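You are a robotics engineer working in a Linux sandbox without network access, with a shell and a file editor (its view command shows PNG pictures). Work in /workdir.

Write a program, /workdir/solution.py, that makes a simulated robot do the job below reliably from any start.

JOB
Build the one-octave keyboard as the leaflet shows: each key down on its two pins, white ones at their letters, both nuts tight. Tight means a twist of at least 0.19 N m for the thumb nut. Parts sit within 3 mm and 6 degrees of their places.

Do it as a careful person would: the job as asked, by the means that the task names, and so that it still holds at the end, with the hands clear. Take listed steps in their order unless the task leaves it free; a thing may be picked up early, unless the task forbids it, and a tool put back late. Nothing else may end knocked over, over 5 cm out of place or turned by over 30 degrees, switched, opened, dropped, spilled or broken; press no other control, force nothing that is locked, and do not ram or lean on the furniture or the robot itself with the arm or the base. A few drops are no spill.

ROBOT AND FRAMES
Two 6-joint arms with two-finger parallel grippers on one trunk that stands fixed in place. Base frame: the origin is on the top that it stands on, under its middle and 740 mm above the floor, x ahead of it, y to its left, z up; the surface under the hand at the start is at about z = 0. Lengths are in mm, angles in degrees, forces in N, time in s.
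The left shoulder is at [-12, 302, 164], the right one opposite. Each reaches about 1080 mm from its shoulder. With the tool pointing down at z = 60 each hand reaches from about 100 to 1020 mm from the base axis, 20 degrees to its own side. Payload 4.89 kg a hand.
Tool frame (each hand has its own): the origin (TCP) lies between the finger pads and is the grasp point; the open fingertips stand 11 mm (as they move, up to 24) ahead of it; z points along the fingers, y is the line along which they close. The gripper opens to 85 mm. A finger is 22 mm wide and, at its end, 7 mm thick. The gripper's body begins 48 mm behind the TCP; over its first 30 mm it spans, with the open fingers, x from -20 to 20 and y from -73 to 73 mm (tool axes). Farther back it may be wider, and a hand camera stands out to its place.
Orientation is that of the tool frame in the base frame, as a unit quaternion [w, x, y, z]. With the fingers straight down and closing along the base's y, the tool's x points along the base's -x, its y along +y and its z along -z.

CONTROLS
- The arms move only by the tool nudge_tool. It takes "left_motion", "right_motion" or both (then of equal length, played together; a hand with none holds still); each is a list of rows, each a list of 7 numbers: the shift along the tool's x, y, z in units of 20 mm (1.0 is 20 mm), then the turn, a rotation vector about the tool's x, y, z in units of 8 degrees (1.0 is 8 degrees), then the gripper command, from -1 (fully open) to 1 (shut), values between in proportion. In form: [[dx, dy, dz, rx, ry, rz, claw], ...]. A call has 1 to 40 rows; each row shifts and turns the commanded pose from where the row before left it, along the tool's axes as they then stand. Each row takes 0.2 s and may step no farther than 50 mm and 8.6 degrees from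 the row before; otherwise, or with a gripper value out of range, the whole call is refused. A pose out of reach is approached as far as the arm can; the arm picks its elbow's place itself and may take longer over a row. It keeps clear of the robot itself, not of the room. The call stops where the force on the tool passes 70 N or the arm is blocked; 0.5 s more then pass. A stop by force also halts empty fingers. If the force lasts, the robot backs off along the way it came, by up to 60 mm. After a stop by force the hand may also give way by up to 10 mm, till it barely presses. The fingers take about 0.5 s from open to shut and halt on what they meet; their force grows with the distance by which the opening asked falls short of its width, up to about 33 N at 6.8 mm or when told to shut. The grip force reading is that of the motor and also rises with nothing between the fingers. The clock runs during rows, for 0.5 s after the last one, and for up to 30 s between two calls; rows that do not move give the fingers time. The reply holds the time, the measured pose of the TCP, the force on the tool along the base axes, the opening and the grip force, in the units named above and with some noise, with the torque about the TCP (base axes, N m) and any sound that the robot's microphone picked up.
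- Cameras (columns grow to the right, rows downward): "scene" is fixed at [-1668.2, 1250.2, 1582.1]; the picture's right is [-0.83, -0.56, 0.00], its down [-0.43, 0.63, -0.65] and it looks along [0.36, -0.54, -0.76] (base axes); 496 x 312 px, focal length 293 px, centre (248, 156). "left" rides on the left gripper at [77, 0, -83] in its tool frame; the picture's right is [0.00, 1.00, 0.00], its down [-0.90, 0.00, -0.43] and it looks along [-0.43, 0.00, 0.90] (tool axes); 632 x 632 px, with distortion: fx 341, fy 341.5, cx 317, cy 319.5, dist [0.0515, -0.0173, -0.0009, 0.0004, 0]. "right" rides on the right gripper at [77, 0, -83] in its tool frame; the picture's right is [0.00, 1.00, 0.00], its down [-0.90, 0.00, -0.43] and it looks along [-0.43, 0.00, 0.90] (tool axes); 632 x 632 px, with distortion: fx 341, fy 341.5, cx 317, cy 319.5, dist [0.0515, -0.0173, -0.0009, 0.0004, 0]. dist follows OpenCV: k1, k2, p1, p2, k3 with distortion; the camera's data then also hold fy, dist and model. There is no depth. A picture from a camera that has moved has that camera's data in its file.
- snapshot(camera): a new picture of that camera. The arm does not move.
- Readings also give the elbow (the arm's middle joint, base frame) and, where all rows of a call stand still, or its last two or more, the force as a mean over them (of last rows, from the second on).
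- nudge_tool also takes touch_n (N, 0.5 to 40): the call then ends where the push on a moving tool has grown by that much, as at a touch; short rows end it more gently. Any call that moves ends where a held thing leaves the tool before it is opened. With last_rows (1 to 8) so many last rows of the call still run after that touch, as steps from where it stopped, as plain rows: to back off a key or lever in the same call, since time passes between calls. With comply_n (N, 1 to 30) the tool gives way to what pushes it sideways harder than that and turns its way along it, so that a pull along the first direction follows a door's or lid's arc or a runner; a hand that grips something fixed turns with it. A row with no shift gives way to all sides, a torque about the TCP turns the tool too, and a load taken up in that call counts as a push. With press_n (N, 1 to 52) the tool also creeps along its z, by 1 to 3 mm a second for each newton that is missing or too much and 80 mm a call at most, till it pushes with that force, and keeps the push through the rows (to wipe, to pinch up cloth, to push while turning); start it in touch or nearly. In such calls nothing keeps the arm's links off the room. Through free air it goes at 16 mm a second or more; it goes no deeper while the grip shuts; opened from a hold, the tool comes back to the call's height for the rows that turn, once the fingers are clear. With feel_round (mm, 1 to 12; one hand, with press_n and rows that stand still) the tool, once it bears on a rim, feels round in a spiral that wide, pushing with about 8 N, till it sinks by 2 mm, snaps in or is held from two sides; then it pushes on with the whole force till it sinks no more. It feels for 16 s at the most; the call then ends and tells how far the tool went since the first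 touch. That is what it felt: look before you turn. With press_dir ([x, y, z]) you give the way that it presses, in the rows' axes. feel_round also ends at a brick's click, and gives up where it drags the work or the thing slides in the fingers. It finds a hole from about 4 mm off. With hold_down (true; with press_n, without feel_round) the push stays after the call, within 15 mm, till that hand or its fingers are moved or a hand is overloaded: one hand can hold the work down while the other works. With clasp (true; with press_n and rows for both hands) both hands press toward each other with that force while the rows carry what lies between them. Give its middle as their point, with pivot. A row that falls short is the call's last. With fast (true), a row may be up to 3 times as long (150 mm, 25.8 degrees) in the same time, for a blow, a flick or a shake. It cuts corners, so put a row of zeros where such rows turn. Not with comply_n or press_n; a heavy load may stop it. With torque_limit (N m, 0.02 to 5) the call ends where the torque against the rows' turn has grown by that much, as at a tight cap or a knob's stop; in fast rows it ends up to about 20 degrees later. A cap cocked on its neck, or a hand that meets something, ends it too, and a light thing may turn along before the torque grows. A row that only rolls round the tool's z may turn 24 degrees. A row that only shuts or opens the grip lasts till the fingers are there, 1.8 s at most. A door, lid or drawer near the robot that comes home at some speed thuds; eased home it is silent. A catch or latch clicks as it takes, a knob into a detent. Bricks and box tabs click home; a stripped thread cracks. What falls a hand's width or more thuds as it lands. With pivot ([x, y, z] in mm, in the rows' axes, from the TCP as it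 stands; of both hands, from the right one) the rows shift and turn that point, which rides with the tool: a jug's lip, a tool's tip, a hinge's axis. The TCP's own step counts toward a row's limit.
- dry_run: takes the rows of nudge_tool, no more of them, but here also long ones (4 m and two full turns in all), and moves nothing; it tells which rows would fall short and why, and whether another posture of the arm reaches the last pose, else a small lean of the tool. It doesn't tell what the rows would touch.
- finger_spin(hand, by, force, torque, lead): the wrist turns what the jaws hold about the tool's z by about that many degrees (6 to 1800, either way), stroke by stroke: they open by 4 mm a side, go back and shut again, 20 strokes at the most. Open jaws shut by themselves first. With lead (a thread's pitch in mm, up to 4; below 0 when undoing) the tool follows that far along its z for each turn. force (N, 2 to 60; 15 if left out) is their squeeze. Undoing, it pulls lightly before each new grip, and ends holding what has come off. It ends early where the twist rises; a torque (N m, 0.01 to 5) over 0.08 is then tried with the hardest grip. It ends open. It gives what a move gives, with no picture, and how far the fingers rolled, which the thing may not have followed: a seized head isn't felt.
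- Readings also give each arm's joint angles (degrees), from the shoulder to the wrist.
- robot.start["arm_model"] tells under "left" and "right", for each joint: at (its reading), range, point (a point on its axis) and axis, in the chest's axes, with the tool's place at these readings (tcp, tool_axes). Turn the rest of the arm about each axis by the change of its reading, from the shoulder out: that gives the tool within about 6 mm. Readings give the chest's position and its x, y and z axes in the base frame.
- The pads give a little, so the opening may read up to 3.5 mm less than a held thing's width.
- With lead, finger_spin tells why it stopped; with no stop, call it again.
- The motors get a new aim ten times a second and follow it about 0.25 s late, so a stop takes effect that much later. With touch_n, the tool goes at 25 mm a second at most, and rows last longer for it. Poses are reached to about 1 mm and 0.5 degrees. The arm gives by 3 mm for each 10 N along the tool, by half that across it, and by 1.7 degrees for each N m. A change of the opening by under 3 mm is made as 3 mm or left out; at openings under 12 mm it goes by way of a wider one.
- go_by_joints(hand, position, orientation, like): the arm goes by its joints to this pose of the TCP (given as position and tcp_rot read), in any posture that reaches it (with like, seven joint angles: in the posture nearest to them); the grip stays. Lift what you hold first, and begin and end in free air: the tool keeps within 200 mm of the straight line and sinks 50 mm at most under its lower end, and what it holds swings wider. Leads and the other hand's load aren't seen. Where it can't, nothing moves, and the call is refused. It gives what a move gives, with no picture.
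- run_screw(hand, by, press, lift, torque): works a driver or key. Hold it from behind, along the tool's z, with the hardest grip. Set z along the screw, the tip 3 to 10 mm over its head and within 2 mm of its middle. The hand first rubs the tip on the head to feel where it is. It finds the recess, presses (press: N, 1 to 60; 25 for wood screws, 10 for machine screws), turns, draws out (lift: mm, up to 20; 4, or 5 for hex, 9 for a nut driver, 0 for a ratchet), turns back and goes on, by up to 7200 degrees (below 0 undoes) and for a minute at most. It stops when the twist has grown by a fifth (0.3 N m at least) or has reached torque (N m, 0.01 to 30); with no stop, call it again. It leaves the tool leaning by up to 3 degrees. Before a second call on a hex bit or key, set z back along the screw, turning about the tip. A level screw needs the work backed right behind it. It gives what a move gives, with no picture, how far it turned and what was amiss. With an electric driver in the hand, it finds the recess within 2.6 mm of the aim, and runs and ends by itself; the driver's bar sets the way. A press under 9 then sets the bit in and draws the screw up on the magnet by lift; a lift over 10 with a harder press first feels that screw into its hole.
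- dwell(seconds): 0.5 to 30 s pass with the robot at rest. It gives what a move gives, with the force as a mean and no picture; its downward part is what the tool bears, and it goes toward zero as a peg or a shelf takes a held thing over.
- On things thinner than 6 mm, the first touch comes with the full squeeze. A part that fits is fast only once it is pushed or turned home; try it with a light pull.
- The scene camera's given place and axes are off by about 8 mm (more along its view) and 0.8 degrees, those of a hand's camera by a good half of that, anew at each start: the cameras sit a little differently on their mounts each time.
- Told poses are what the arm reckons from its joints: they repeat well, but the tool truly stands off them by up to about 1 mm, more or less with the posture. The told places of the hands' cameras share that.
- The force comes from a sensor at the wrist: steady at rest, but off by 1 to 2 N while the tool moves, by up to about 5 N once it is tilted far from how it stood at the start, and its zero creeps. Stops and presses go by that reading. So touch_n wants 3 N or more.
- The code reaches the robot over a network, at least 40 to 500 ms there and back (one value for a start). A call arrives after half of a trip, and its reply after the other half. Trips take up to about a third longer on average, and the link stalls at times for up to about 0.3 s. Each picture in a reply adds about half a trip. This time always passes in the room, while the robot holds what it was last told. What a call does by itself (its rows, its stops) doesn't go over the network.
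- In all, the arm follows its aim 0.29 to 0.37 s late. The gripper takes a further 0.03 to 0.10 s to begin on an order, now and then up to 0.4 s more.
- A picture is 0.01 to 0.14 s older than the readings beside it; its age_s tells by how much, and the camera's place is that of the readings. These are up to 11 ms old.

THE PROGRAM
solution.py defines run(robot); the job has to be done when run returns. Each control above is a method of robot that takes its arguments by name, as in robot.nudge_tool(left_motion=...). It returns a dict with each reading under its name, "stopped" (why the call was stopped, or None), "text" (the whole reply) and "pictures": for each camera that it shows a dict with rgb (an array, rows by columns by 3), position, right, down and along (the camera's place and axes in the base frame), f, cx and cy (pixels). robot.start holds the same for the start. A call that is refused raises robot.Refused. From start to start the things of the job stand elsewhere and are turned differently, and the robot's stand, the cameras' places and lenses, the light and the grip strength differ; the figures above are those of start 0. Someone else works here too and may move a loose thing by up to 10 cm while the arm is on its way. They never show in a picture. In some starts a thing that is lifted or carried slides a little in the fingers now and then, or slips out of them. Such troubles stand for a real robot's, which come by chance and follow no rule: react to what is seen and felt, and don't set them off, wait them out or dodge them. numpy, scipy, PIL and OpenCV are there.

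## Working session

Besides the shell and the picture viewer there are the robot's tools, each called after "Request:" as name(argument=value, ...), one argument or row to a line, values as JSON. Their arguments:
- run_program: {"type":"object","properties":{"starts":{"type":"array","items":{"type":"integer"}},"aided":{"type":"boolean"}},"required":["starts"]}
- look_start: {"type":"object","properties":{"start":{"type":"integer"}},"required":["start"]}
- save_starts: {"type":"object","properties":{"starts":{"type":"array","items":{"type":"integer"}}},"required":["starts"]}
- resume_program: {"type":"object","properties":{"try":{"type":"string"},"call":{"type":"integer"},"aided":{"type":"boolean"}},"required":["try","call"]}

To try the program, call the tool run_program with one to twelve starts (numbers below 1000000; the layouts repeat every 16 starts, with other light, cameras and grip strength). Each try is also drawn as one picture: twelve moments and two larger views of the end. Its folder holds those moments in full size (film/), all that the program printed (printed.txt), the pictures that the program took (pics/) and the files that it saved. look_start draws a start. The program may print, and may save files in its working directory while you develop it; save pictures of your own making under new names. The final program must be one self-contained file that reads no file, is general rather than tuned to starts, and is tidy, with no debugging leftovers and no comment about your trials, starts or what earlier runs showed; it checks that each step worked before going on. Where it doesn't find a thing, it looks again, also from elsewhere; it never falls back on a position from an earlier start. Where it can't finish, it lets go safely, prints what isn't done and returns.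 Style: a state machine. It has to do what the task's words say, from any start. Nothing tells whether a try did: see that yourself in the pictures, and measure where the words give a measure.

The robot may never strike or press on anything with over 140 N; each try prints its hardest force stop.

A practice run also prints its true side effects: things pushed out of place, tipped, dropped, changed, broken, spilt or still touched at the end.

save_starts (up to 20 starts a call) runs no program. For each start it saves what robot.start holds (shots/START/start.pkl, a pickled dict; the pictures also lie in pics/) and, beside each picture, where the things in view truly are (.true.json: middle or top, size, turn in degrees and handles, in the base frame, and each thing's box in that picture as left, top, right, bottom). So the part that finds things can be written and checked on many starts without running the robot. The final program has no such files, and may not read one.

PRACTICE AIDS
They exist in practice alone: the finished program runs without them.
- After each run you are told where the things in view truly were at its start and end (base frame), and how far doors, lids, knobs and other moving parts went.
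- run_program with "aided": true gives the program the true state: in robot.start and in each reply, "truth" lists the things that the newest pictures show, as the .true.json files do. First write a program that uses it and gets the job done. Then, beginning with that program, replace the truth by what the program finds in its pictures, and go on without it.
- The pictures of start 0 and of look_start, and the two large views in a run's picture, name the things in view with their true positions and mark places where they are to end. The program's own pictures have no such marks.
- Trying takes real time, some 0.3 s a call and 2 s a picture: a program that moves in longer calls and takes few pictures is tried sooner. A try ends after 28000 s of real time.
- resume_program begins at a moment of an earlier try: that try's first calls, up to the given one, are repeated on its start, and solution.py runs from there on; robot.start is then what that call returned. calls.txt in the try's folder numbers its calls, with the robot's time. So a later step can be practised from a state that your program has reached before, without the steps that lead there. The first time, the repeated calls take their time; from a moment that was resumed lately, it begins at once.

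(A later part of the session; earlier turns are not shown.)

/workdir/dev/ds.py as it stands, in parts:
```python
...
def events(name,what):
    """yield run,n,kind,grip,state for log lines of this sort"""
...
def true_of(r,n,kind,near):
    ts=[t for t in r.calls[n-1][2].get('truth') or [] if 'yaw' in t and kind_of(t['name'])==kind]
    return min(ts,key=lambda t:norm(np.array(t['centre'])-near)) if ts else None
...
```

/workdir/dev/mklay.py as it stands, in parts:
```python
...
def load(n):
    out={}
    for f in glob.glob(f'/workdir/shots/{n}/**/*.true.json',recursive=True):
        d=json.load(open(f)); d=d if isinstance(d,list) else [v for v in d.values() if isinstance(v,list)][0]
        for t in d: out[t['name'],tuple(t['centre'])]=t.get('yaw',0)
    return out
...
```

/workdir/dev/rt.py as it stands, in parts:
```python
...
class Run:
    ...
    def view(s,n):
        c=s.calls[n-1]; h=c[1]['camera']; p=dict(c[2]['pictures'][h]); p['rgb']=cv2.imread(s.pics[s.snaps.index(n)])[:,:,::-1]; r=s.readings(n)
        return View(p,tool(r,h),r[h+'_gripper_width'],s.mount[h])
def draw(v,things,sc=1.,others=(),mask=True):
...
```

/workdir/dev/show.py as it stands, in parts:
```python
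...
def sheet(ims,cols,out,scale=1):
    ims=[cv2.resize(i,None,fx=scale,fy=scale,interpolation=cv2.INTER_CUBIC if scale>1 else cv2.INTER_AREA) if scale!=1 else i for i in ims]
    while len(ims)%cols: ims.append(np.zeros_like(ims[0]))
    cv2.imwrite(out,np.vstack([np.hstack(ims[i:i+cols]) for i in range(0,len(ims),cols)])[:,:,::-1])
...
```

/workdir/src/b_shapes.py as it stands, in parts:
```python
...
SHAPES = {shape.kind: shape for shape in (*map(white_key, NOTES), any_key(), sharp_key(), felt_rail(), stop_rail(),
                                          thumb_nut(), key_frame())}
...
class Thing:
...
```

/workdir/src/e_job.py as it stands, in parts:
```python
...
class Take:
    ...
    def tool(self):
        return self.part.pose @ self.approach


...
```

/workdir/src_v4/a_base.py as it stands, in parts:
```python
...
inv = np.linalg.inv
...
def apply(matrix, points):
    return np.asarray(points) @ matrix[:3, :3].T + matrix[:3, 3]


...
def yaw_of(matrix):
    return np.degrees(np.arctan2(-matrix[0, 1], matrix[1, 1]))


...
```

```bash
cd /workdir; cut -c1-170 runs/017_start110/log.txt; echo; cut -c1-170 runs/017_start102/log.txt | sed -n 8,200p
```

```text
0 /workdir/runs/017_start110
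3 frame 0.9 [345.33 -47.5    0.  ]
11 calibrated right 0.91 [-2.44  2.03  3.34 -0.34 -0.15 -0.03] [351.38 -50.55  -0.  ] -0.43
13 scan 310 -227.5 [579, 580] A(321,-289) C(304,-246) B(334,-396) F(321,-196) D(321,-441) E(383,-339) key(302,-512)
15 scan 310 -407.5 [579, 580] G(275,-518) A(321,-289) C(304,-246) B(334,-396) F(321,-196) D(321,-441) E(383,-339)
24 calibrated left 0.94 [-1.79  3.98 -7.26  0.09 -0.37  0.04] [351.03 -49.36  -0.  ] -0.44
26 scan 310 152.5 [579, 580] sharp(309,261) felt rail(232,358) nut(177,117) sharp(437,293) sharp(361,158) sharp(313,200) sharp(341,118) G(275,-518) A(321,-289) C(304,-246
28 scan 310 332.5 [579, 672] stop rail(300,411) sharp(309,261) felt rail(232,358) nut(177,117) sharp(437,293) sharp(361,158) sharp(313,200) sharp(341,118) G(275,-518) A(3
28 ===== the felt rail 46.0
29 plan left felt rail [232.3  358.85   7.  ] [ 17.07  -0.    29.15  18.82  -0.   179.01] False 0.0
31 pre-grasp 0.89 [ 0.79  0.44 -0.07]
33 width 18.0
34 stopped: stopped in row 3 (left hand): the held thing left the tool; the commanded pose is now the measured one
34 TROUBLE the left arm was stopped or has lost its load
34 DROPPED at [250.1 359.8 134.4] 0.0
35 ===== the felt rail 61.1
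38 TROUBLE the left arm fell short
38 ===== the felt rail 68.4
40 scan 200 -150 [579, 672] stop rail(300,411) sharp(309,261) nut(177,117) sharp(437,293) sharp(361,158) sharp(313,200) sharp(341,118) G(275,-518) A(321,-289) C(304,-246)
42 scan 200 100 [579, 672] nut(88,185) stop rail(300,411) sharp(309,261) nut(177,117) sharp(437,293) sharp(361,158) sharp(313,200) sharp(341,118) G(275,-518) A(321,-289) 
45 scan 130 -250 [625, 672] nut(88,185) stop rail(300,411) sharp(309,261) nut(177,117) sharp(437,293) sharp(361,158) sharp(313,200) sharp(341,118) G(275,-518) A(321,-289)
48 scan 130 200 [625, 672] nut(88,185) stop rail(300,411) sharp(309,261) nut(177,117) sharp(437,293) sharp(361,158) sharp(313,200) sharp(341,118) G(275,-518) A(321,-289) 
50 scan 330 -49.36 [625, 672] nut(88,185) stop rail(300,411) sharp(309,261) nut(177,117) sharp(437,293) sharp(361,158) sharp(313,200) sharp(341,118) G(275,-518) A(321,-28
53 scan 330 -249.36 [625, 672] nut(88,185) stop rail(300,411) sharp(309,261) nut(177,117) sharp(437,293) sharp(361,158) sharp(313,200) sharp(341,118) G(275,-518) A(321,-2
56 scan 330 150.64 [625, 672] nut(88,185) stop rail(300,411) sharp(309,261) nut(177,117) sharp(437,293) sharp(361,158) sharp(313,200) sharp(341,118) G(275,-518) A(321,-28
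59 scan 330 -449.36 [797, 672] nut(88,185) stop rail(300,411) sharp(309,261) nut(177,117) sharp(437,293) sharp(361,158) sharp(313,200) sharp(341,118) G(275,-518) A(321,-2
62 scan 330 350.64 [797, 672] nut(88,185) stop rail(300,411) sharp(309,261) nut(177,117) sharp(437,293) sharp(361,158) sharp(313,200) sharp(341,118) G(275,-518) A(321,-28
64 stopped: stopped in row 10 (right hand): the arm was blocked (forearm on something outside); the commanded pose is now the measured one
64 TROUBLE the right arm was stopped or has lost its load
64 ===== the felt rail 123.4
65 stopped: stopped in row 2 (right hand): the arm was blocked (forearm on something outside); the commanded pose is now the measured one
65 TROUBLE the right arm was stopped or has lost its load
65 ===== the felt rail 125.4
66 stopped: stopped in row 2 (right hand): the arm was blocked (forearm on something outside); the commanded pose is now the measured one
66 TROUBLE the right arm was stopped or has lost its load
66 ===== the felt rail 127.3
67 stopped: stopped in row 2 (right hand): the arm was blocked (forearm on something outside); the commanded pose is now the measured one
67 TROUBLE the right arm was stopped or has lost its load
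67 ===== the felt rail 129.2
68 stopped: stopped in row 2 (right hand): the arm was blocked (forearm on something outside); the commanded pose is now the measured one
68 TROUBLE the right arm was stopped or has lost its load
68 ===== the felt rail 131.1
69 stopped: stopped in row 2 (right hand): the arm was blocked (forearm on something outside); the commanded pose is now the measured one
69 TROUBLE the right arm was stopped or has lost its load
70 cpu 24.0

29 scan 310 353.01 [579, 692] stop rail(264,411) sharp(245,282) sharp(348,249) felt rail(230,363) sharp(333,212) key(233,174) C(273,-239) D(322,-449) A(322,-287) E(327,-3
29 ===== the felt rail 43.9
30 plan left felt rail [230.51 363.28   7.  ] [ 17.07  -0.    29.15  18.82  -0.   179.01] False -0.0
32 pre-grasp 0.91 [ 0.19 -0.58 -0.06]
34 width 17.9
37 in hand 0.13 [ 0. -0.  0. -0.  0. -0.] 17.9
37 TROUBLE the part has slid in the fingers
41 stopped: stopped in row 8 (left hand): the force on the tool changed by as much as was asked; the commanded pose now lies on the row's line, as far along as the tool g
42 put down felt rail 0 [230.67 362.69   7.  ] 1.45
43 ===== the felt rail 84.6
44 plan left felt rail [230.67 362.69   7.  ] [ 17.07  -0.    29.15  18.82  -0.   179.01] False -0.0
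46 pre-grasp 0.95 [-1.64  0.61  0.12]
48 width 17.9
51 in hand 0.19 [ 0. -0.  0. -0.  0. -0.] 17.9
51 TROUBLE the part has slid in the fingers
56 put down felt rail 0 [229.07 363.4    7.  ] -0.65
57 ===== the felt rail 118.2
58 plan left felt rail [229.07 363.4    7.  ] [ 17.07  -0.    29.15  18.82  -0.   179.01] False -0.0
60 pre-grasp 0.89 [-0.73  0.79  0.09]
62 width 17.9
65 in hand 0.11 [ 0. -0.  0. -0.  0. -0.] 17.9
65 TROUBLE the part has slid in the fingers
70 put down felt rail 0 [228.38 364.23   7.  ] 0.35
71 ===== the felt rail 154.5
72 plan left felt rail [228.38 364.23   7.  ] [ 17.07  -0.    29.15  18.82  -0.   179.01] False -0.0
74 pre-grasp 0.96 [ 0.29  0.81 -0.36]
76 width 17.9
79 in hand 0.18 [ 0. -0.  0. -0.  0. -0.] 17.9
79 TROUBLE the part has slid in the fingers
84 put down felt rail 0 [228.7  365.02   7.  ] -0.25
85 ===== the felt rail 189.5
86 plan left felt rail [228.7  365.02   7.  ] [ 17.07  -0.    29.15  18.82  -0.   179.01] False -0.0
88 pre-grasp 0.93 [0.15 0.95 0.15]
90 width 17.9
93 in hand 0.16 [ 0. -0.  0. -0.  0. -0.] 17.9
93 TROUBLE the part has slid in the fingers
97 stopped: stopped in row 8 (left hand): the force on the tool changed by as much as was asked; the commanded pose now lies on the row's line, as far along as the tool g
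98 put down felt rail 0 [228.91 365.96   7.  ] 5.05
99 ===== the felt rail 225.1
100 plan left felt rail [228.91 365.96   7.  ] [ 17.07  -0.    29.15  18.82  -0.   179.01] False -0.0
102 pre-grasp 0.96 [0.34 1.1  0.35]
104 width 17.9
107 in hand 0.09 [ 0. -0.  0. -0.  0. -0.] 17.9
107 TROUBLE the part has slid in the fingers
112 put down felt rail 0 [229.32 367.04   7.  ] 1.15
113 ===== the felt rail 263.1
114 plan left felt rail [229.32 367.04   7.  ] [ 17.07  -0.    29.15  18.82  -0.   179.01] False -0.0
116 pre-grasp 0.89 [ 0.92  0.94 -0.17]
118 width 17.9
121 in hand 0.18 [ 0. -0.  0. -0.  0. -0.] 17.9
121 TROUBLE the part has slid in the fingers
126 put down felt rail 0 [230.29 367.93   7.  ] 0.75
127 ===== the felt rail 299.7
128 plan left felt rail [230.29 367.93   7.  ] [ 17.07  -0.    29.15  18.82  -0.   179.01] False -0.0
130 pre-grasp 0.89 [-0.15  0.64  0.08]
132 width 17.9
135 in hand 0.12 [ 0. -0.  0. -0.  0. -0.] 17.9
135 TROUBLE the part has slid in the fingers
140 put down felt rail 0 [230.17 368.57   7.  ] -0.15
141 ===== the felt rail 337.2
142 plan left felt rail [230.17 368.57   7.  ] [ 17.07  -0.    29.15  18.82  -0.   179.01] False -0.0
144 pre-grasp 0.95 [0.53 0.54 0.41]
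146 width 17.9
149 in hand 0.17 [ 0. -0.  0. -0.  0. -0.] 17.9
149 TROUBLE the part has slid in the fingers
154 put down felt rail 0 [230.73 369.09   7.  ] 0.95
155 ===== the felt rail 373.6
156 plan left felt rail [230.73 369.09   7.  ] [ 17.07  -0.    29.15  18.82  -0.   179.01] False -0.0
158 pre-grasp 0.89 [-0.09  0.76  0.1 ]
160 width 17.9
163 in hand 0.16 [ 0. -0.  0. -0.  0. -0.] 17.9
163 frame 0.64 0.37 [ 0.31  0.66  0.94 -0.11]
164   miss [ 1.83  0.67 -1.16 -0.02 -0.18  0.06]
165   miss [ 0.71  0.57 -0.2  -0.   -0.18  0.22]
166   miss [ 0.53  0.17 -0.06 -0.02 -0.18  0.06]
167 stopped: stopped in row 6 (left hand): the force on the tool changed by as much as was asked; the commanded pose now lies on the row's line, as far along as the tool 
168 down [ 2.04 -0.26 13.34  0.01 -5.12 -0.62] [ 6.65 20.03] 0.87 [-0.2, 5.7, 2.5] [-0.17, 0.05, -0.03]
171 in hand 0.92 [ 2.73 -0.07  0.33  0.02 -6.39 -0.26] 17.9
171 TROUBLE the part has slid in the fingers
175 stopped: stopped in row 2 (left hand): the force on the tool changed by as much as was asked; the commanded pose now lies on the row's line, as far along as the tool 
176 put down felt rail 0 [230.67 369.85   7.  ] 32.25
177 ===== the felt rail 419.6
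178 plan left felt rail [230.67 369.85   7.  ] [ 17.07  -0.    29.15  18.82  -0.   179.01] False -0.0
180 pre-grasp 0.44 [-6.29 -1.84  1.93]
180 TROUBLE the part is not where it was seen
180 ===== the felt rail 423.5
183 TROUBLE the left arm fell short
183 ===== the felt rail 431.7
185 scan 200 -150 [579, 692] nut(75,125) sharp(234,174) stop rail(264,411) sharp(245,282) sharp(348,249) sharp(333,212) C(273,-239) D(322,-449) A(322,-287) E(327,-332) F(
187 scan 200 100 [579, 692] nut(75,125) sharp(234,174) stop rail(264,411) sharp(245,282) sharp(348,249) sharp(333,212) C(273,-239) D(322,-449) A(322,-287) E(327,-332) F(2
190 scan 130 -250 [615, 692] nut(75,125) sharp(234,174) stop rail(264,411) sharp(245,282) sharp(348,249) sharp(333,212) C(273,-239) D(322,-449) A(322,-287) E(327,-332) F(
193 scan 130 200 [615, 692] nut(75,125) sharp(234,174) stop rail(264,411) sharp(245,282) sharp(348,249) sharp(333,212) C(273,-239) D(322,-449) A(322,-287) E(327,-332) F(2
195 scan 330 -24.61 [615, 692] nut(75,125) sharp(234,174) stop rail(264,411) sharp(245,282) sharp(348,249) sharp(333,212) C(273,-239) D(322,-449) A(322,-287) E(327,-332) 
198 scan 330 -224.61 [615, 692] nut(75,125) sharp(234,174) stop rail(264,411) sharp(245,282) sharp(348,249) sharp(333,212) C(273,-239) D(322,-449) A(322,-287) E(327,-332)
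201 scan 330 175.39 [615, 692] nut(75,125) sharp(234,174) stop rail(264,411) sharp(245,282) sharp(348,249) sharp(333,212) C(273,-239) D(322,-449) A(322,-287) E(327,-332) 
204 scan 330 -424.61 [615, 692] nut(75,125) sharp(234,174) stop rail(264,411) sharp(245,282) sharp(348,249) sharp(333,212) C(273,-239) D(322,-449) A(322,-287) E(327,-332)
207 scan 330 375.39 [615, 716] nut(75,125) sharp(234,174) stop rail(264,411) sharp(245,282) sharp(348,249) sharp(333,212) C(273,-239) D(322,-449) A(322,-287) E(327,-332) 
209 scan 200 -24.61 [615, 716] nut(75,125) sharp(234,174) stop rail(264,411) sharp(245,282) sharp(348,249) sharp(333,212) C(273,-239) D(322,-449) A(322,-287) E(327,-332) 
212 scan 200 -224.61 [615, 716] nut(75,125) sharp(234,174) stop rail(264,411) sharp(245,282) sharp(348,249) sharp(333,212) C(273,-239) D(322,-449) A(322,-287) E(327,-332)
215 scan 200 175.39 [615, 716] nut(75,125) sharp(234,174) stop rail(264,411) sharp(245,282) sharp(348,249) sharp(333,212) C(273,-239) D(322,-449) A(322,-287) E(327,-332) 
217 TROUBLE the right arm fell short
217 ===== the felt rail 502.7
218 TROUBLE the right arm fell short
218 ===== the felt rail 503.6
219 TROUBLE the right arm fell short
219 ===== the felt rail 504.5
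220 TROUBLE the right arm fell short
220 ===== the felt rail 505.4
221 TROUBLE the right arm fell short
221 ===== the felt rail 506.3
222 TROUBLE the right arm fell short
223 cpu 98.96
```

```bash
cd /workdir && cat > dev/t25.py <<'E'
exec(open('/workdir/dev/ds.py').read())
ims=[]
for r,n,kind,grip,s,l in events('017_start102','in hand|pre-grasp'):
    if n not in (32,37,171,180): continue
    v=r.view(n); sh=SHAPES[kind]; nom=v.tool@inv(grip)
    t=true_of(r,n,kind,apply(nom,sh.middle)); print(n,apply(nom,sh.middle),t['centre'],t['tilt'],t['yaw'],yaw_of(nom))
    ims.append(draw(v,[Thing(sh,nom,True)] if 'hand' in l else [],1,[],True))
r=Run('017_start110'); ims+=[draw(r.view(n),[],1,[],True) for n in (45,59)]
sheet(ims,3,'/workdir/v/s1.png',0.85)
E
python3 dev/t25.py
```

```text
32 [237.4  365.17  45.07] [231.0, 362.0, 7.0] 0 -3.0 -2.9311350113643155
37 [469.61 -25.43 112.2 ] [470.0, -23.0, 104.0] 28 90.0 89.9056909536702
171 [469.13 -25.81 119.38] [469.0, -24.0, 119.0] 6 90.0 90.01193165886906
180 [238.27 369.44  44.53] [230.0, 371.0, 45.0] 21 -2.0 -2.5288272686702653
```

View /workdir/v/s1.png

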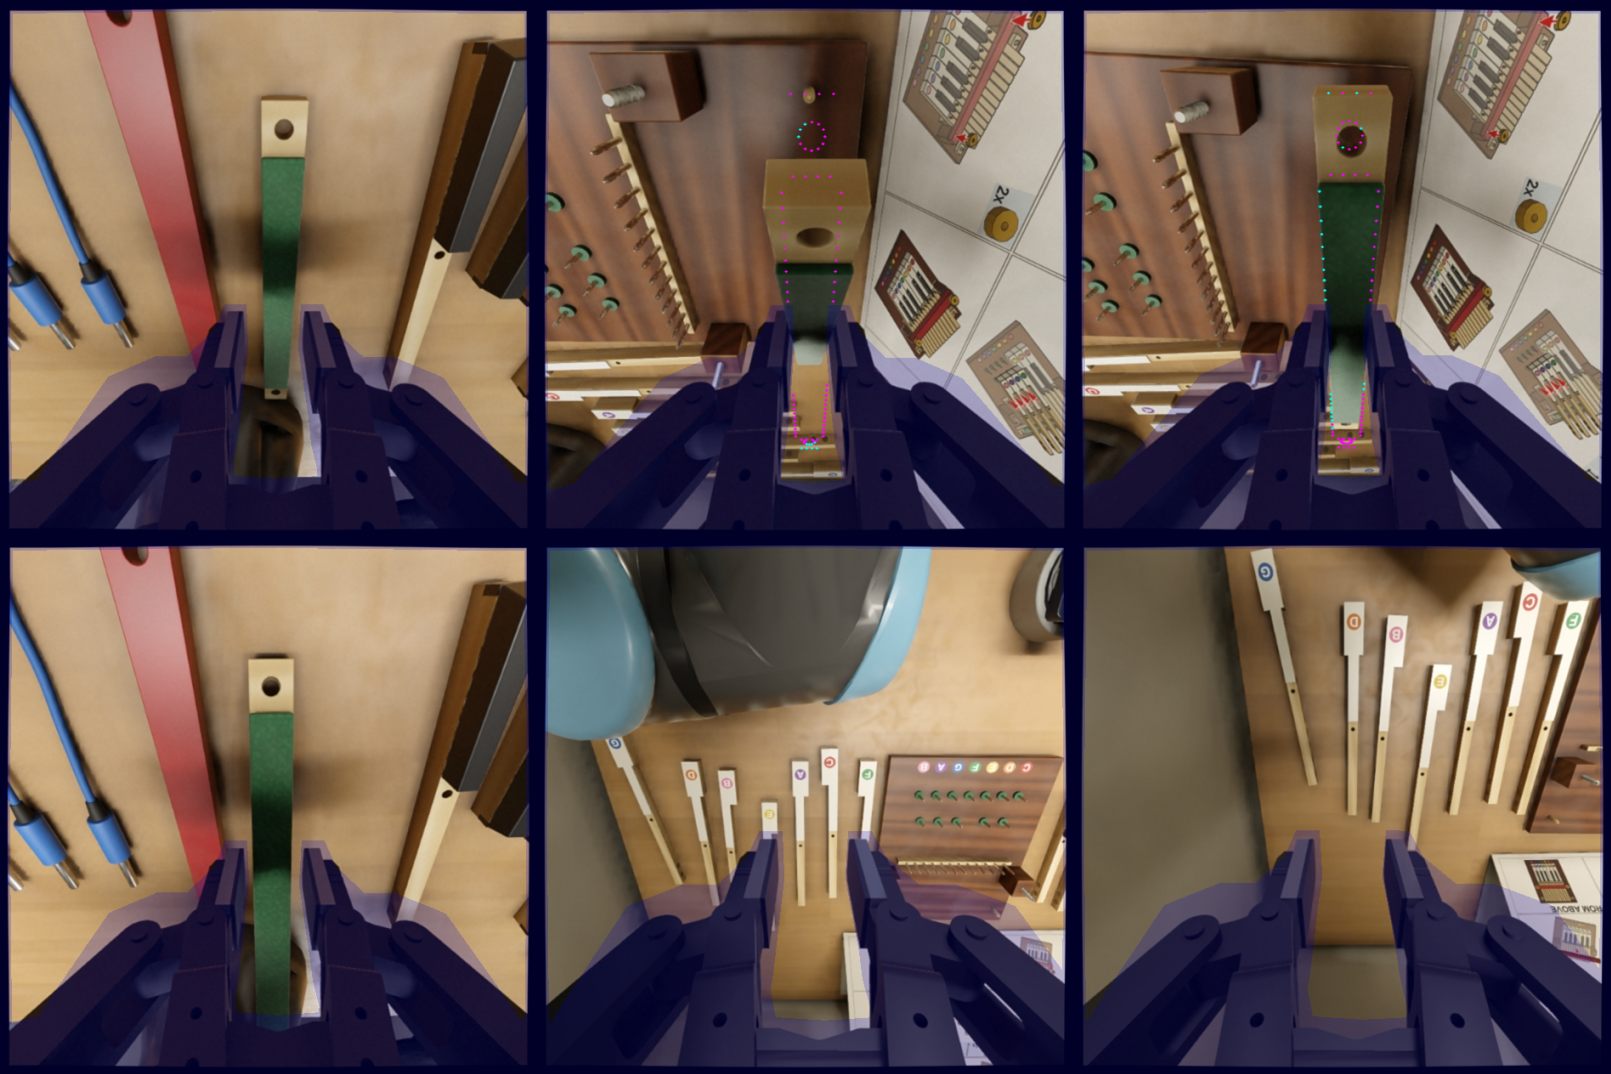

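```bash
cd /workdir && f() { grep -v "miss \| frame 0\| width\| frame 1" $1 | cut -c1-150; }; f runs/017_start111/log.txt | awk '/the stop rail/{p=1} p' | grep -v " scan" | head -70; echo; f runs/017_start111/log.txt | awk '/the stop rail/{exit} {print}' | grep "TROUBLE\|DROPPED\|seek\|found\|flat\|press\|gone"
```

```text
277 ===== the stop rail 446.8
281 ===== the stop rail 454.0
282 dry 28 right hand would fall short: row 8, 9, 10, 11, 12, 13 (row 8: the arm would meet the other arm; short by 38.0 mm and 3.0 degrees; another p
283 dry 31 right hand would fall short: row 8, 9, 10, 11, 12, 13, 14 (row 8: the arm would meet the other arm; short by 38.0 mm and 3.0 degrees; anoth
284 dry 30 right hand would fall short: row 11, 12, 13, 14, 15 (row 11: the arm would meet the other arm; short by 11.0 mm and 0.0 degrees; another po
285 dry 34 right hand would fall short: row 11, 12, 13, 14, 15, 16, 17 (row 11: the arm would meet the other arm; short by 11.0 mm and 0.0 degrees; an
286 dry 29 right hand would fall short: row 10, 11, 12 (row 10: the arm would meet the robot's body; short by 36.0 mm and 6.0 degrees; another posture
287 dry 30 right hand would fall short: row 10, 11, 12, 13, 14 (row 10: the arm would meet the robot's body; short by 17.0 mm and 2.0 degrees; another
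288 dry 40 right hand would fall short: row 17, 18, 19, 20, 21 (row 17: the arm would meet the other arm; short by 83.0 mm and 0.0 degrees; another po
289 dry 30 right hand would fall short: row 17, 18, 19, 20 (row 17: the arm would meet the other arm; short by 83.0 mm and 0.0 degrees; another postur
290 dry 35 right hand would fall short: row 10, 11, 12, 13, 15, 16, 17, 18, 19, 20, 21, 22, 23, 24, 25, 26, 27, 28, 29, 30, 31 (row 10: the arm would 
291 dry 32 right hand would fall short: row 10, 11, 12, 13, 14, 15, 16, 17 (row 10: the arm would meet the robot's body; short by 17.0 mm and 2.0 degr
292 dry 27 right hand would fall short: row 7, 8, 9, 10, 11, 12 (row 7: the arm would meet the other arm; short by 38.0 mm and 3.0 degrees; another po
293 dry 31 right hand would fall short: row 13, 14, 15, 16, 17, 18 (row 13: the arm would meet the other arm; short by 17.0 mm and 0.0 degrees; anothe
294 dry 32 right hand would fall short: row 7, 8, 9, 10, 11, 12, 13 (row 7: the arm would meet the other arm; short by 38.0 mm and 3.0 degrees; anothe
295 dry 39 right hand would fall short: row 13, 14, 15, 16, 17, 18 (row 13: the arm would meet the other arm; short by 17.0 mm and 0.0 degrees; anothe
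296 dry 28 right hand would fall short: row 8, 9, 10, 11, 12, 13, 14 (row 8: the arm would meet the other arm; short by 38.0 mm and 3.0 degrees; anoth
297 dry 41 right hand would fall short: row 18, 19, 20, 21, 22 (row 18: the arm would meet the other arm; short by 84.0 mm and 0.0 degrees; another po
298 dry 12 right hand would fall short: row 8, 9, 10, 11 (row 8: the arm would meet the other arm; short by 37.0 mm and 3.0 degrees; another posture o
299 dry 12 right hand would fall short: row 8, 9, 10, 11 (row 8: the arm would meet the other arm; short by 37.0 mm and 3.0 degrees; another posture o
300 dry 8 right hand would fall short: row 5, 6, 7 (row 5: the arm would meet the other arm; short by 6.0 mm and 1.0 degrees; another posture of the a
301 dry 9 right hand would fall short: row 4, 5, 6, 7, 8 (row 4: the arm would meet the other arm; short by 10.0 mm and 2.0 degrees; no clear posture 
302 dry 15 right hand would fall short: row 13, 14 (row 13: the arm would meet the other arm; short by 46.0 mm and 0.0 degrees; no clear posture reach
303 dry 8 right hand would fall short: row 5, 6, 7 (row 5: the arm would meet the other arm; short by 6.0 mm and 1.0 degrees; another posture of the a
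304 dry 9 right hand would fall short: row 4, 5, 6, 7, 8 (row 4: the arm would meet the other arm; short by 10.0 mm and 2.0 degrees; no clear posture 
305 dry 12 right hand would fall short: row 10, 11 (row 10: the arm would meet the robot's body; short by 37.0 mm and 6.0 degrees; no clear posture re
306 dry 15 right hand would fall short: row 13, 14 (row 13: the arm would meet the other arm; short by 46.0 mm and 0.0 degrees; no clear posture reach
307 dry 15 right hand would fall short: row 11, 12, 13, 14 (row 11: the arm would meet the other arm; short by 16.0 mm and 0.0 degrees; no clear postu
308 dry 12 right hand would fall short: row 8, 9, 10, 11 (row 8: the arm would meet the other arm; short by 37.0 mm and 3.0 degrees; another posture o
309 dry 11 right hand would fall short: row 7, 8, 9, 10 (row 7: the arm would meet the other arm; short by 36.0 mm and 6.0 degrees; no clear posture r
310 dry 32 right hand would fall short: row 26, 27, 28, 29, 30, 31 (row 26: the arm would meet the other arm; short by 27.0 mm and 6.0 degrees; no cle
311 dry 17 right hand would fall short: row 14, 15, 16 (row 14: the arm would meet the robot's body; short by 19.0 mm and 0.0 degrees; no clear postur
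312 dry 12 right hand would fall short: row 10, 11 (row 10: the arm would meet the robot's body; short by 37.0 mm and 6.0 degrees; no clear posture re
313 dry 15 right hand would fall short: row 11, 12, 13, 14 (row 11: the arm would meet the other arm; short by 16.0 mm and 0.0 degrees; no clear postu
313 drag right [ 26.82 180.93  40.24] [-0.67  0.74  0.  ]
314 TROUBLE the right arm fell short
314 ===== the stop rail 513.1
320 seek stop rail 73.46 218.78
320 found None
326 seek stop rail 73.46 78.78
326 flat stop rail [ 73.13 218.61   7.  ]
326 found None
326 ===== the stop rail 538.7
327 dry 24 right hand would fall short: row 6, 7, 8 (row 6: the arm would meet the other arm; short by 42.0 mm and 7.0 degrees; another posture of the
328 dry 27 right hand would fall short: row 6, 7, 8 (row 6: the arm would meet the other arm; short by 42.0 mm and 7.0 degrees; another posture of the
329 dry 27 right hand would fall short: row 8, 9, 10, 11, 12, 13 (row 8: the arm would meet the other arm; short by 19.0 mm and 2.0 degrees; another p
330 dry 31 right hand would fall short: row 8, 9, 10, 11, 12, 13, 14 (row 8: the arm would meet the other arm; short by 19.0 mm and 2.0 degrees; anoth
331 dry 29 right hand would fall short: row 7, 8, 9, 10, 11, 12, 13 (row 7: the arm would meet the other arm; short by 5.0 mm and 0.0 degrees; another
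332 dry 40 right hand would fall short: row 17, 18, 19, 20, 21 (row 17: the arm would meet the other arm; short by 80.0 mm and 0.0 degrees; another po
333 dry 30 right hand would fall short: row 17, 18, 19, 20 (row 17: the arm would meet the other arm; short by 80.0 mm and 0.0 degrees; another postur
334 dry 35 right hand would fall short: row 7, 8, 9, 10, 11, 12, 13, 14, 15, 16 (row 7: the arm would meet the other arm; short by 5.0 mm and 0.0 degr
335 dry 26 right hand would fall short: row 6, 7, 8, 9, 10, 11 (row 6: the arm would meet the other arm; short by 31.0 mm and 5.0 degrees; another pos
336 dry 31 right hand would fall short: row 14, 15, 16, 17, 18 (row 14: the arm would meet the other arm; short by 33.0 mm and 0.0 degrees; another po
337 dry 31 right hand would fall short: row 6, 7, 8, 9, 10, 11, 12 (row 6: the arm would meet the other arm; short by 31.0 mm and 5.0 degrees; another
338 dry 39 right hand would fall short: row 14, 15, 16, 17, 18, 19 (row 14: the arm would meet the other arm; short by 33.0 mm and 0.0 degrees; anothe
339 dry 28 right hand would fall short: row 8, 9, 10, 11, 12, 13 (row 8: the arm would meet the other arm; short by 34.0 mm and 3.0 degrees; another p
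340 dry 41 right hand would fall short: row 18, 19, 20, 21, 22 (row 18: the arm would meet the other arm; short by 83.0 mm and 0.0 degrees; another po
341 dry 31 right hand would fall short: row 18, 19, 20, 21 (row 18: the arm would meet the other arm; short by 83.0 mm and 0.0 degrees; another postur
342 dry 33 right hand would fall short: row 8, 9, 10, 11, 12, 13 (row 8: the arm would meet the other arm; short by 34.0 mm and 3.0 degrees; another p
343 dry 8 right hand would fall short: row 6, 7 (row 6: the arm would meet the other arm; short by 39.0 mm and 6.0 degrees; another posture of the arm
344 dry 8 right hand would fall short: row 7 (row 7: the arm would meet the robot's body; short by 52.0 mm and 0.0 degrees; no clear posture reaches t
345 dry 8 right hand would fall short: row 6, 7 (row 6: the arm would meet the other arm; short by 39.0 mm and 6.0 degrees; another posture of the arm
346 dry 8 right hand would fall short: row 7 (row 7: the arm would meet the robot's body; short by 49.0 mm and 0.0 degrees; no clear posture reaches t
347 dry 11 right hand would fall short: row 6, 7, 8, 9, 10 (row 6: the arm would meet the other arm; short by 15.0 mm and 2.0 degrees; no clear postur
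348 dry 30 right hand would fall short: row 27, 28, 29 (row 27: the arm would meet the other arm; short by 14.0 mm and 5.0 degrees; no clear posture r
349 dry 11 right hand would fall short: row 6, 7, 8, 9, 10 (row 6: the arm would meet the other arm; short by 15.0 mm and 2.0 degrees; no clear postur
350 dry 30 right hand would fall short: row 27, 28, 29 (row 27: the arm would meet the other arm; short by 14.0 mm and 5.0 degrees; no clear posture r
351 dry 32 right hand would fall short: row 28, 29, 30, 31 (row 28: the arm would meet the robot's body; short by 16.0 mm and 6.0 degrees; no clear po
352 dry 30 right hand would fall short: row 25, 26, 27, 28, 29 (row 25: the arm would meet the other arm; short by 33.0 mm and 8.0 degrees; no clear p
353 dry 32 right hand would fall short: row 28, 29, 30, 31 (row 28: the arm would meet the robot's body; short by 5.0 mm and 1.0 degrees; no clear pos
```

```bash
cd /workdir && f() { grep -v "miss \| frame 0\| width\| frame 1" $1 | cut -c1-170; }; f runs/017_start108/log.txt | awk '/the stop rail/{exit} {print}' | grep "TROUBLE\|DROPPED\|seek\|found\|flat\|press\|gone\|key G\| G \["; echo; f runs/017_start108/log.txt | awk '/the stop rail/{p=1} p' | grep -v " scan" | head -70
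```

```text
54 TROUBLE the fingers met something
60 seek sharp 360.22 -119.35
60 flat sharp [ 360.22 -119.57   14.35]
60 flat sharp [467.52  56.36  14.35]
60 found None
113 ===== the key G sharp 173.3
130 check the key G sharp 0.93 0.93 [ 0.16 -0.52  0.26 -0.44 -0.11 -0.05] [0.15 0.44]
157 TROUBLE the part has slid in the fingers
239 ===== the key G 346.8
240 plan right G [ 414.25 -785.84    9.  ] [40.   0.  31.5  0.  -0.   0. ] False -12.0
257 check the key G 1.0 0.77 [ 0.41 -0.1   0.05  0.35 -0.02  0.4 ] [0.   0.09]
284 TROUBLE the right arm was stopped or has lost its load
284 DROPPED at [ 427.9 -387.2  142.5] 0.0
291 seek B 360.86 -382.17
291 flat B [ 367.05 -421.53    9.  ]
291 found None

309 ===== the stop rail 441.9
310 plan right stop rail [484.02 143.45   7.  ] [-12.     0.    27.24   0.    -0.     0.  ] False 0.0
312 pre-grasp 0.82 [0.41 0.2  0.1 ]
317 in hand 0.81 [ 0.37  0.44  0.52 -0.   -0.11  0.12] 22.0
321 stopped: stopped in row 8 (right hand): the force on the tool changed by as much as was asked; the commanded pose now lies on the row's line, as far along as the tool
322 down [-0.03  0.57  0.88  0.16 -0.11 -0.11] [0.74 1.03] 0.76 [0.1, 0.4, -0.2] [0.06, 0.03, 0.0]
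328 check the key A sharp 0.94 0.79 [-0.67 -0.    1.38  0.04  0.51 -0.31] [1.92 0.53]
328 check the stop rail 0.89 0.93 [-0.1  -0.38  0.88 -0.67 -0.05 -0.09] [0.82 0.94]
328 ===== the left nut 473.6
329 dry 31 right hand would fall short: row 16, 17 (row 16: the arm would meet the robot's body; short by 95.0 mm and 0.0 degrees; another posture of the arm reaches the 
330 dry 27 right hand would fall short: row 16, 17 (row 16: the arm would meet the robot's body; short by 95.0 mm and 0.0 degrees; another posture of the arm reaches the 
331 dry 38 right hand would fall short: row 16, 17 (row 16: the arm would meet the robot's body; short by 95.0 mm and 0.0 degrees; another posture of the arm reaches the 
332 dry 39 right hand would fall short: row 20, 21, 22 (row 20: the arm would meet the robot's body; short by 28.0 mm and 4.0 degrees; another posture of the arm reaches 
333 dry 32 right hand would fall short: row 20, 21, 22 (row 20: the arm would meet the robot's body; short by 28.0 mm and 4.0 degrees; another posture of the arm reaches 
334 dry 24 right hand would fall short: row 10, 11 (row 10: the arm would meet the robot's body; short by 28.0 mm and 4.0 degrees; another posture of the arm reaches the 
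335 dry 31 right hand would fall short: row 13, 14, 15, 16, 17 (row 13: the arm would meet the robot's body; short by 19.0 mm and 5.0 degrees; another posture of the arm 
336 dry 27 right hand would fall short: row 13, 14, 15, 16, 17 (row 13: the arm would meet the robot's body; short by 19.0 mm and 5.0 degrees; another posture of the arm 
337 dry 38 right hand would fall short: row 13, 14, 15, 16, 17 (row 13: the arm would meet the robot's body; short by 19.0 mm and 5.0 degrees; another posture of the arm 
338 dry 24 right hand would fall short: row 12, 13, 14 (row 12: the arm would meet the robot's body; short by 36.0 mm and 4.0 degrees; another posture of the arm reaches 
339 dry 24 right hand would fall short: row 12, 13, 14 (row 12: the arm would meet the robot's body; short by 36.0 mm and 4.0 degrees; another posture of the arm reaches 
340 dry 32 right hand would fall short: row 12, 13, 14 (row 12: the arm would meet the robot's body; short by 36.0 mm and 4.0 degrees; another posture of the arm reaches 
342 dry 28 left hand would fall short: row 11, 12, 13, 14, 15 (row 11: the arm would meet the other arm; short by 132.0 mm and 16.0 degrees; another posture of the arm re
343 dry 38 left hand would fall short: row 16, 17, 18, 19, 20, 21, 22 (row 16: the arm would meet the other arm; short by 88.0 mm and 11.0 degrees; another posture of the
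344 dry 33 left hand would fall short: row 16, 17, 18, 19, 20, 21, 22 (row 16: the arm would meet the other arm; short by 88.0 mm and 11.0 degrees; another posture of the
345 dry 38 left hand would fall short: row 18, 19, 20, 21, 22, 23, 24, 25, 26, 27, 28, 29, 30, 31, 32, 33, 34 (row 18: the arm would meet the other arm; short by 40.0 mm 
346 dry 17 right hand would fall short: row 15, 16 (row 15: the arm would meet the robot's body; short by 25.0 mm and 4.0 degrees; another posture of the arm reaches the 
347 dry 22 right hand would fall short: row 20, 21 (row 20: the arm would meet the robot's body; short by 30.0 mm and 4.0 degrees; another posture of the arm reaches the 
348 dry 17 right hand would fall short: row 14, 15, 16 (row 14: the arm would meet the robot's body; short by 19.0 mm and 3.0 degrees; another posture of the arm reaches 
349 dry 17 right hand would fall short: row 15, 16 (row 15: the arm would meet the robot's body; short by 25.0 mm and 4.0 degrees; another posture of the arm reaches the 
350 dry 22 right hand would fall short: row 20, 21 (row 20: the arm would meet the robot's body; short by 30.0 mm and 4.0 degrees; another posture of the arm reaches the 
351 dry 15 right hand would fall short: row 12, 13, 14 (row 12: the arm would meet the robot's body; short by 6.0 mm and 1.0 degrees; no clear posture reaches the last po
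352 dry 17 right hand would fall short: row 14, 15, 16 (row 14: the arm would meet the robot's body; short by 19.0 mm and 3.0 degrees; another posture of the arm reaches 
353 dry 15 right hand would fall short: row 12, 13, 14 (row 12: the arm would meet the robot's body; short by 6.0 mm and 1.0 degrees; no clear posture reaches the last po
354 dry 35 left hand would fall short: row 30, 31, 32, 33, 34 (row 30: the arm would meet the other arm; short by 43.0 mm and 5.0 degrees; no clear posture reaches the la
355 dry 23 left hand would fall short: row 18, 19, 20, 21, 22 (row 18: the arm would meet the other arm; short by 40.0 mm and 2.0 degrees; no clear posture reaches the la
356 dry 29 left hand would fall short: row 24, 25, 26, 27, 28 (row 24: the arm would meet the other arm; short by 27.0 mm and 0.0 degrees; no clear posture reaches the la
357 dry 37 left hand would fall short: row 32, 33, 34, 35, 36 (row 32: the arm would meet the other arm; short by 43.0 mm and 6.0 degrees; no clear posture reaches the la
358 dry 26 left hand would fall short: row 21, 22, 23, 24, 25 (row 21: the arm would meet the other arm; short by 43.0 mm and 2.0 degrees; no clear posture reaches the la
359 dry 35 left hand would fall short: row 30, 31, 32, 33, 34 (row 30: the arm would meet the other arm; short by 43.0 mm and 6.0 degrees; no clear posture reaches the la
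360 dry 26 left hand would fall short: row 21, 22, 23, 24, 25 (row 21: the arm would meet the other arm; short by 25.0 mm and 4.0 degrees; no clear posture reaches the la
361 dry 28 left hand would fall short: row 23, 24, 25, 26, 27 (row 23: the arm would meet the other arm; short by 35.0 mm and 5.0 degrees; no clear posture reaches the la
361 drag left [  74.87 -297.19   39.24] [ 0. -1.  0.]
362 TROUBLE the left arm fell short
362 ===== the left nut 522.7
369 seek nut 74.87 -294.19
369 found None
370 TROUBLE the right arm fell short
370 ===== the left nut 536.0
372 ===== the left nut 538.1
373 plan right nut [   9.33 -165.03    6.5 ] [ 0.    0.   27.07  0.   -0.    0.  ] False 0.0
375 pre-grasp 1.0 [-0.17  0.25  1.81]
380 in hand 0.94 [-0.04 -0.56  0.   -0.   -0.    0.  ] 25.9
384 stopped: stopped in row 5 (right hand): the force on the tool changed by as much as was asked; the commanded pose now lies on the row's line, as far along as the tool
385 down [ 0.76 -0.11  5.93  0.23  0.23  0.13] [5.93] 0.94 [1.8, 0.2, -2.6] [-0.02, -0.03, 0.0]
386 {'stopped': None, 'time': 620.4, 'fingers rolled': 1030.0, 'strokes': 7, 'pictures': {}} [ 393.1 -177.8   95.3] 40.0
387 {'stopped': None, 'time': 682.3, 'fingers rolled': 900.0, 'strokes': 6, 'pictures': {}} [ 392.5 -177.8   91.7] 38.9
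388 {'stopped': None, 'time': 746.6, 'fingers rolled': 900.0, 'strokes': 7, 'pictures': {}} [ 392.  -176.8   91. ] 39.2
389 {'stopped': 'the twist at the wrist rose to the torque asked for', 'time': 816.6, 'fingers rolled': 542.0, 'strokes': 8, 'pictures': {}} [ 391.3 -176.8   90.9] 38.0
394 check the key A sharp 0.94 0.79 [-0.65 -0.61  1.02  0.24  0.52 -0.36] [1.57 0.15]
394 check the left nut 0.9 1.0 [-0.16 -0.86  1.94  0.07 -0.93  0.  ] [1.94]
394 ===== the right nut 821.6
395 dry 27 right hand would fall short: row 16, 17 (row 16: the arm would meet the robot's body; short by 94.0 mm and 0.0 degrees; another posture of the arm reaches the 
396 dry 39 right hand would fall short: row 16, 17 (row 16: the arm would meet the robot's body; short by 94.0 mm and 0.0 degrees; another posture of the arm reaches the 
397 dry 30 right hand would fall short: row 18, 19, 20, 21 (row 18: the arm would meet the robot's body; short by 26.0 mm and 4.0 degrees; another posture of the arm reac
398 dry 24 right hand would fall short: row 11, 12, 13 (row 11: the arm would meet the robot's body; short by 58.0 mm and 3.0 degrees; another posture of the arm reaches 
399 dry 27 right hand would fall short: row 13, 14, 15, 16, 17 (row 13: the arm would meet the robot's body; short by 16.0 mm and 5.0 degrees; another posture of the arm 
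400 dry 31 right hand would fall short: row 13, 14, 15, 16, 17, 18 (row 13: the arm would meet the robot's body; short by 16.0 mm and 5.0 degrees; another posture of the 
401 dry 38 right hand would fall short: row 13, 14, 15, 16, 17, 18, 19 (row 13: the arm would meet the robot's body; short by 16.0 mm and 5.0 degrees; another posture of 
402 dry 24 right hand would fall short: row 12, 13, 14, 15 (row 12: the arm would meet the robot's body; short by 34.0 mm and 4.0 degrees; another posture of the arm reac
403 dry 24 right hand would fall short: row 12, 13, 14, 15 (row 12: the arm would meet the robot's body; short by 34.0 mm and 4.0 degrees; another posture of the arm reac
```

```bash
cd /workdir && cat dev/mklay.py; cat > dev/t26.py <<'E'
import json,glob,pickle,re,os,numpy as np
for n in range(16):
    seen=[]
    def add(t):
        if 'centre' in t and ('nut' in t['name'] or 'rail' in t['name']) and t['centre'][2]<9 and all(s[0]!=t['name'][:5] or np.hypot(s[1]-t['centre'][0],s[2]-t['centre'][1])>3 for s in seen): seen.append((t['name'][:5],int(t['centre'][0]),int(t['centre'][1]),int(t['yaw'])))
    for f in glob.glob(f'/workdir/shots/{n}/pics/*.true.json'):
        j=json.load(open(f))
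        for t in j if isinstance(j,list) else j.get('things',[]): add(t)
    for d in glob.glob('/workdir/runs/0*_start*'):
        if int(d.split('start')[1])%16==n and os.path.exists(d+'/calls.pkl'):
            try: st,calls=pickle.load(open(d+'/calls.pkl','rb'))
            except Exception: continue
            for c in calls[:32]:
                for t in c[2].get('truth') or []: add(t)
    print(n,sorted(seen))
E
python3 dev/t26.py
```

```text
import json,glob,pickle
exec(''.join(open(f).read() for f in sorted(glob.glob('/workdir/src/[ab]_*.py'))))
def load(n):
    out={}
    for f in glob.glob(f'/workdir/shots/{n}/**/*.true.json',recursive=True):
        d=json.load(open(f)); d=d if isinstance(d,list) else [v for v in d.values() if isinstance(v,list)][0]
        for t in d: out[t['name'],tuple(t['centre'])]=t.get('yaw',0)
    return out
NUTS={0:[(190,85),(202,216)],1:[(39,-159),(109,-159)],2:[(89,-240),(61,-89)],3:[(50,-128),(145,84)],9:[(125,-310),(107,-191)]}
LAY={}
for n in range(16):
    parts=[]
    for (name,c),yaw in load(n).items():
        k=name[5].upper() if name.startswith('note') else {'sharp key':'sharp','key frame':'frame','thumb nut':'nut'}.get(name,name)
        if k not in SHAPES or k=='nut': continue
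        p=pose(c[0],c[1],0,yaw+90*(not k.endswith('rail')))@pose(*-SHAPES[k].middle[:2])
        if k=='frame': F=p
        else: parts.append((k,p))
    parts+={6:[('sharp',pose(330,172))],10:[('felt rail',pose(300,215))],12:[('felt rail',pose(300,120))]}.get(n,[])
    parts+=[('nut',pose(*q)) for q in NUTS.get(n,[(69,61),(102,-204)])]
    LAY[n]=dict(frame=F,parts=parts); print(n,len(parts),end='; ')
pickle.dump(LAY,open('/workdir/dev/layouts.pkl','wb'))
0 [('felt ', 383, 297, -179), ('stop ', 301, 371, -174), ('thumb', 190, 85, 152)]
1 [('felt ', 266, 105, 164), ('stop ', 281, 177, -3), ('thumb', 109, -160, 111)]
2 [('felt ', 284, 93, 179), ('stop ', 285, 151, 11)]
3 [('felt ', 251, 190, -177), ('stop ', 398, 266, -177), ('thumb', 144, 84, -113)]
4 [('felt ', 351, 298, 175), ('stop ', 305, 363, 3), ('thumb', 139, 56, 36), ('thumb', 213, 135, 180)]
5 [('felt ', 354, 204, -179), ('stop ', 207, 254, 178)]
6 [('felt ', 231, 362, -3), ('stop ', 264, 410, 179), ('thumb', 75, 124, 5), ('thumb', 139, 3, 138)]
7 [('felt ', 369, 2, 177), ('stop ', 161, 56, 3)]
8 [('felt ', 227, 84, -178), ('stop ', 347, 162, 1), ('thumb', 151, -124, -58), ('thumb', 178, -46, -50)]
9 [('felt ', 333, -114, 176), ('stop ', 376, -34, -179), ('thumb', 124, -309, 90)]
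10 [('felt ', 224, 203, -177), ('stop ', 487, 240, -7), ('thumb', 99, -100, -159)]
11 [('felt ', 103, 208, -110), ('stop ', 338, 324, 167), ('thumb', 69, 61, 121), ('thumb', 113, -5, 77)]
12 [('felt ', 37, -97, -5), ('stop ', 484, 144, -20), ('thumb', 8, -164, -27), ('thumb', 74, -293, -87)]
13 [('felt ', 304, 80, -179), ('stop ', 256, 138, 173), ('thumb', 115, -92, 142), ('thumb', 171, -117, -39)]
14 [('felt ', 233, 359, 180), ('stop ', 300, 412, -5), ('thumb', 88, 186, -37), ('thumb', 177, 118, 115)]
15 [('felt ', 322, 209, -168), ('stop ', 73, 218, 42), ('thumb', 150, 27, 164), ('thumb', 171, -34, -176)]
```

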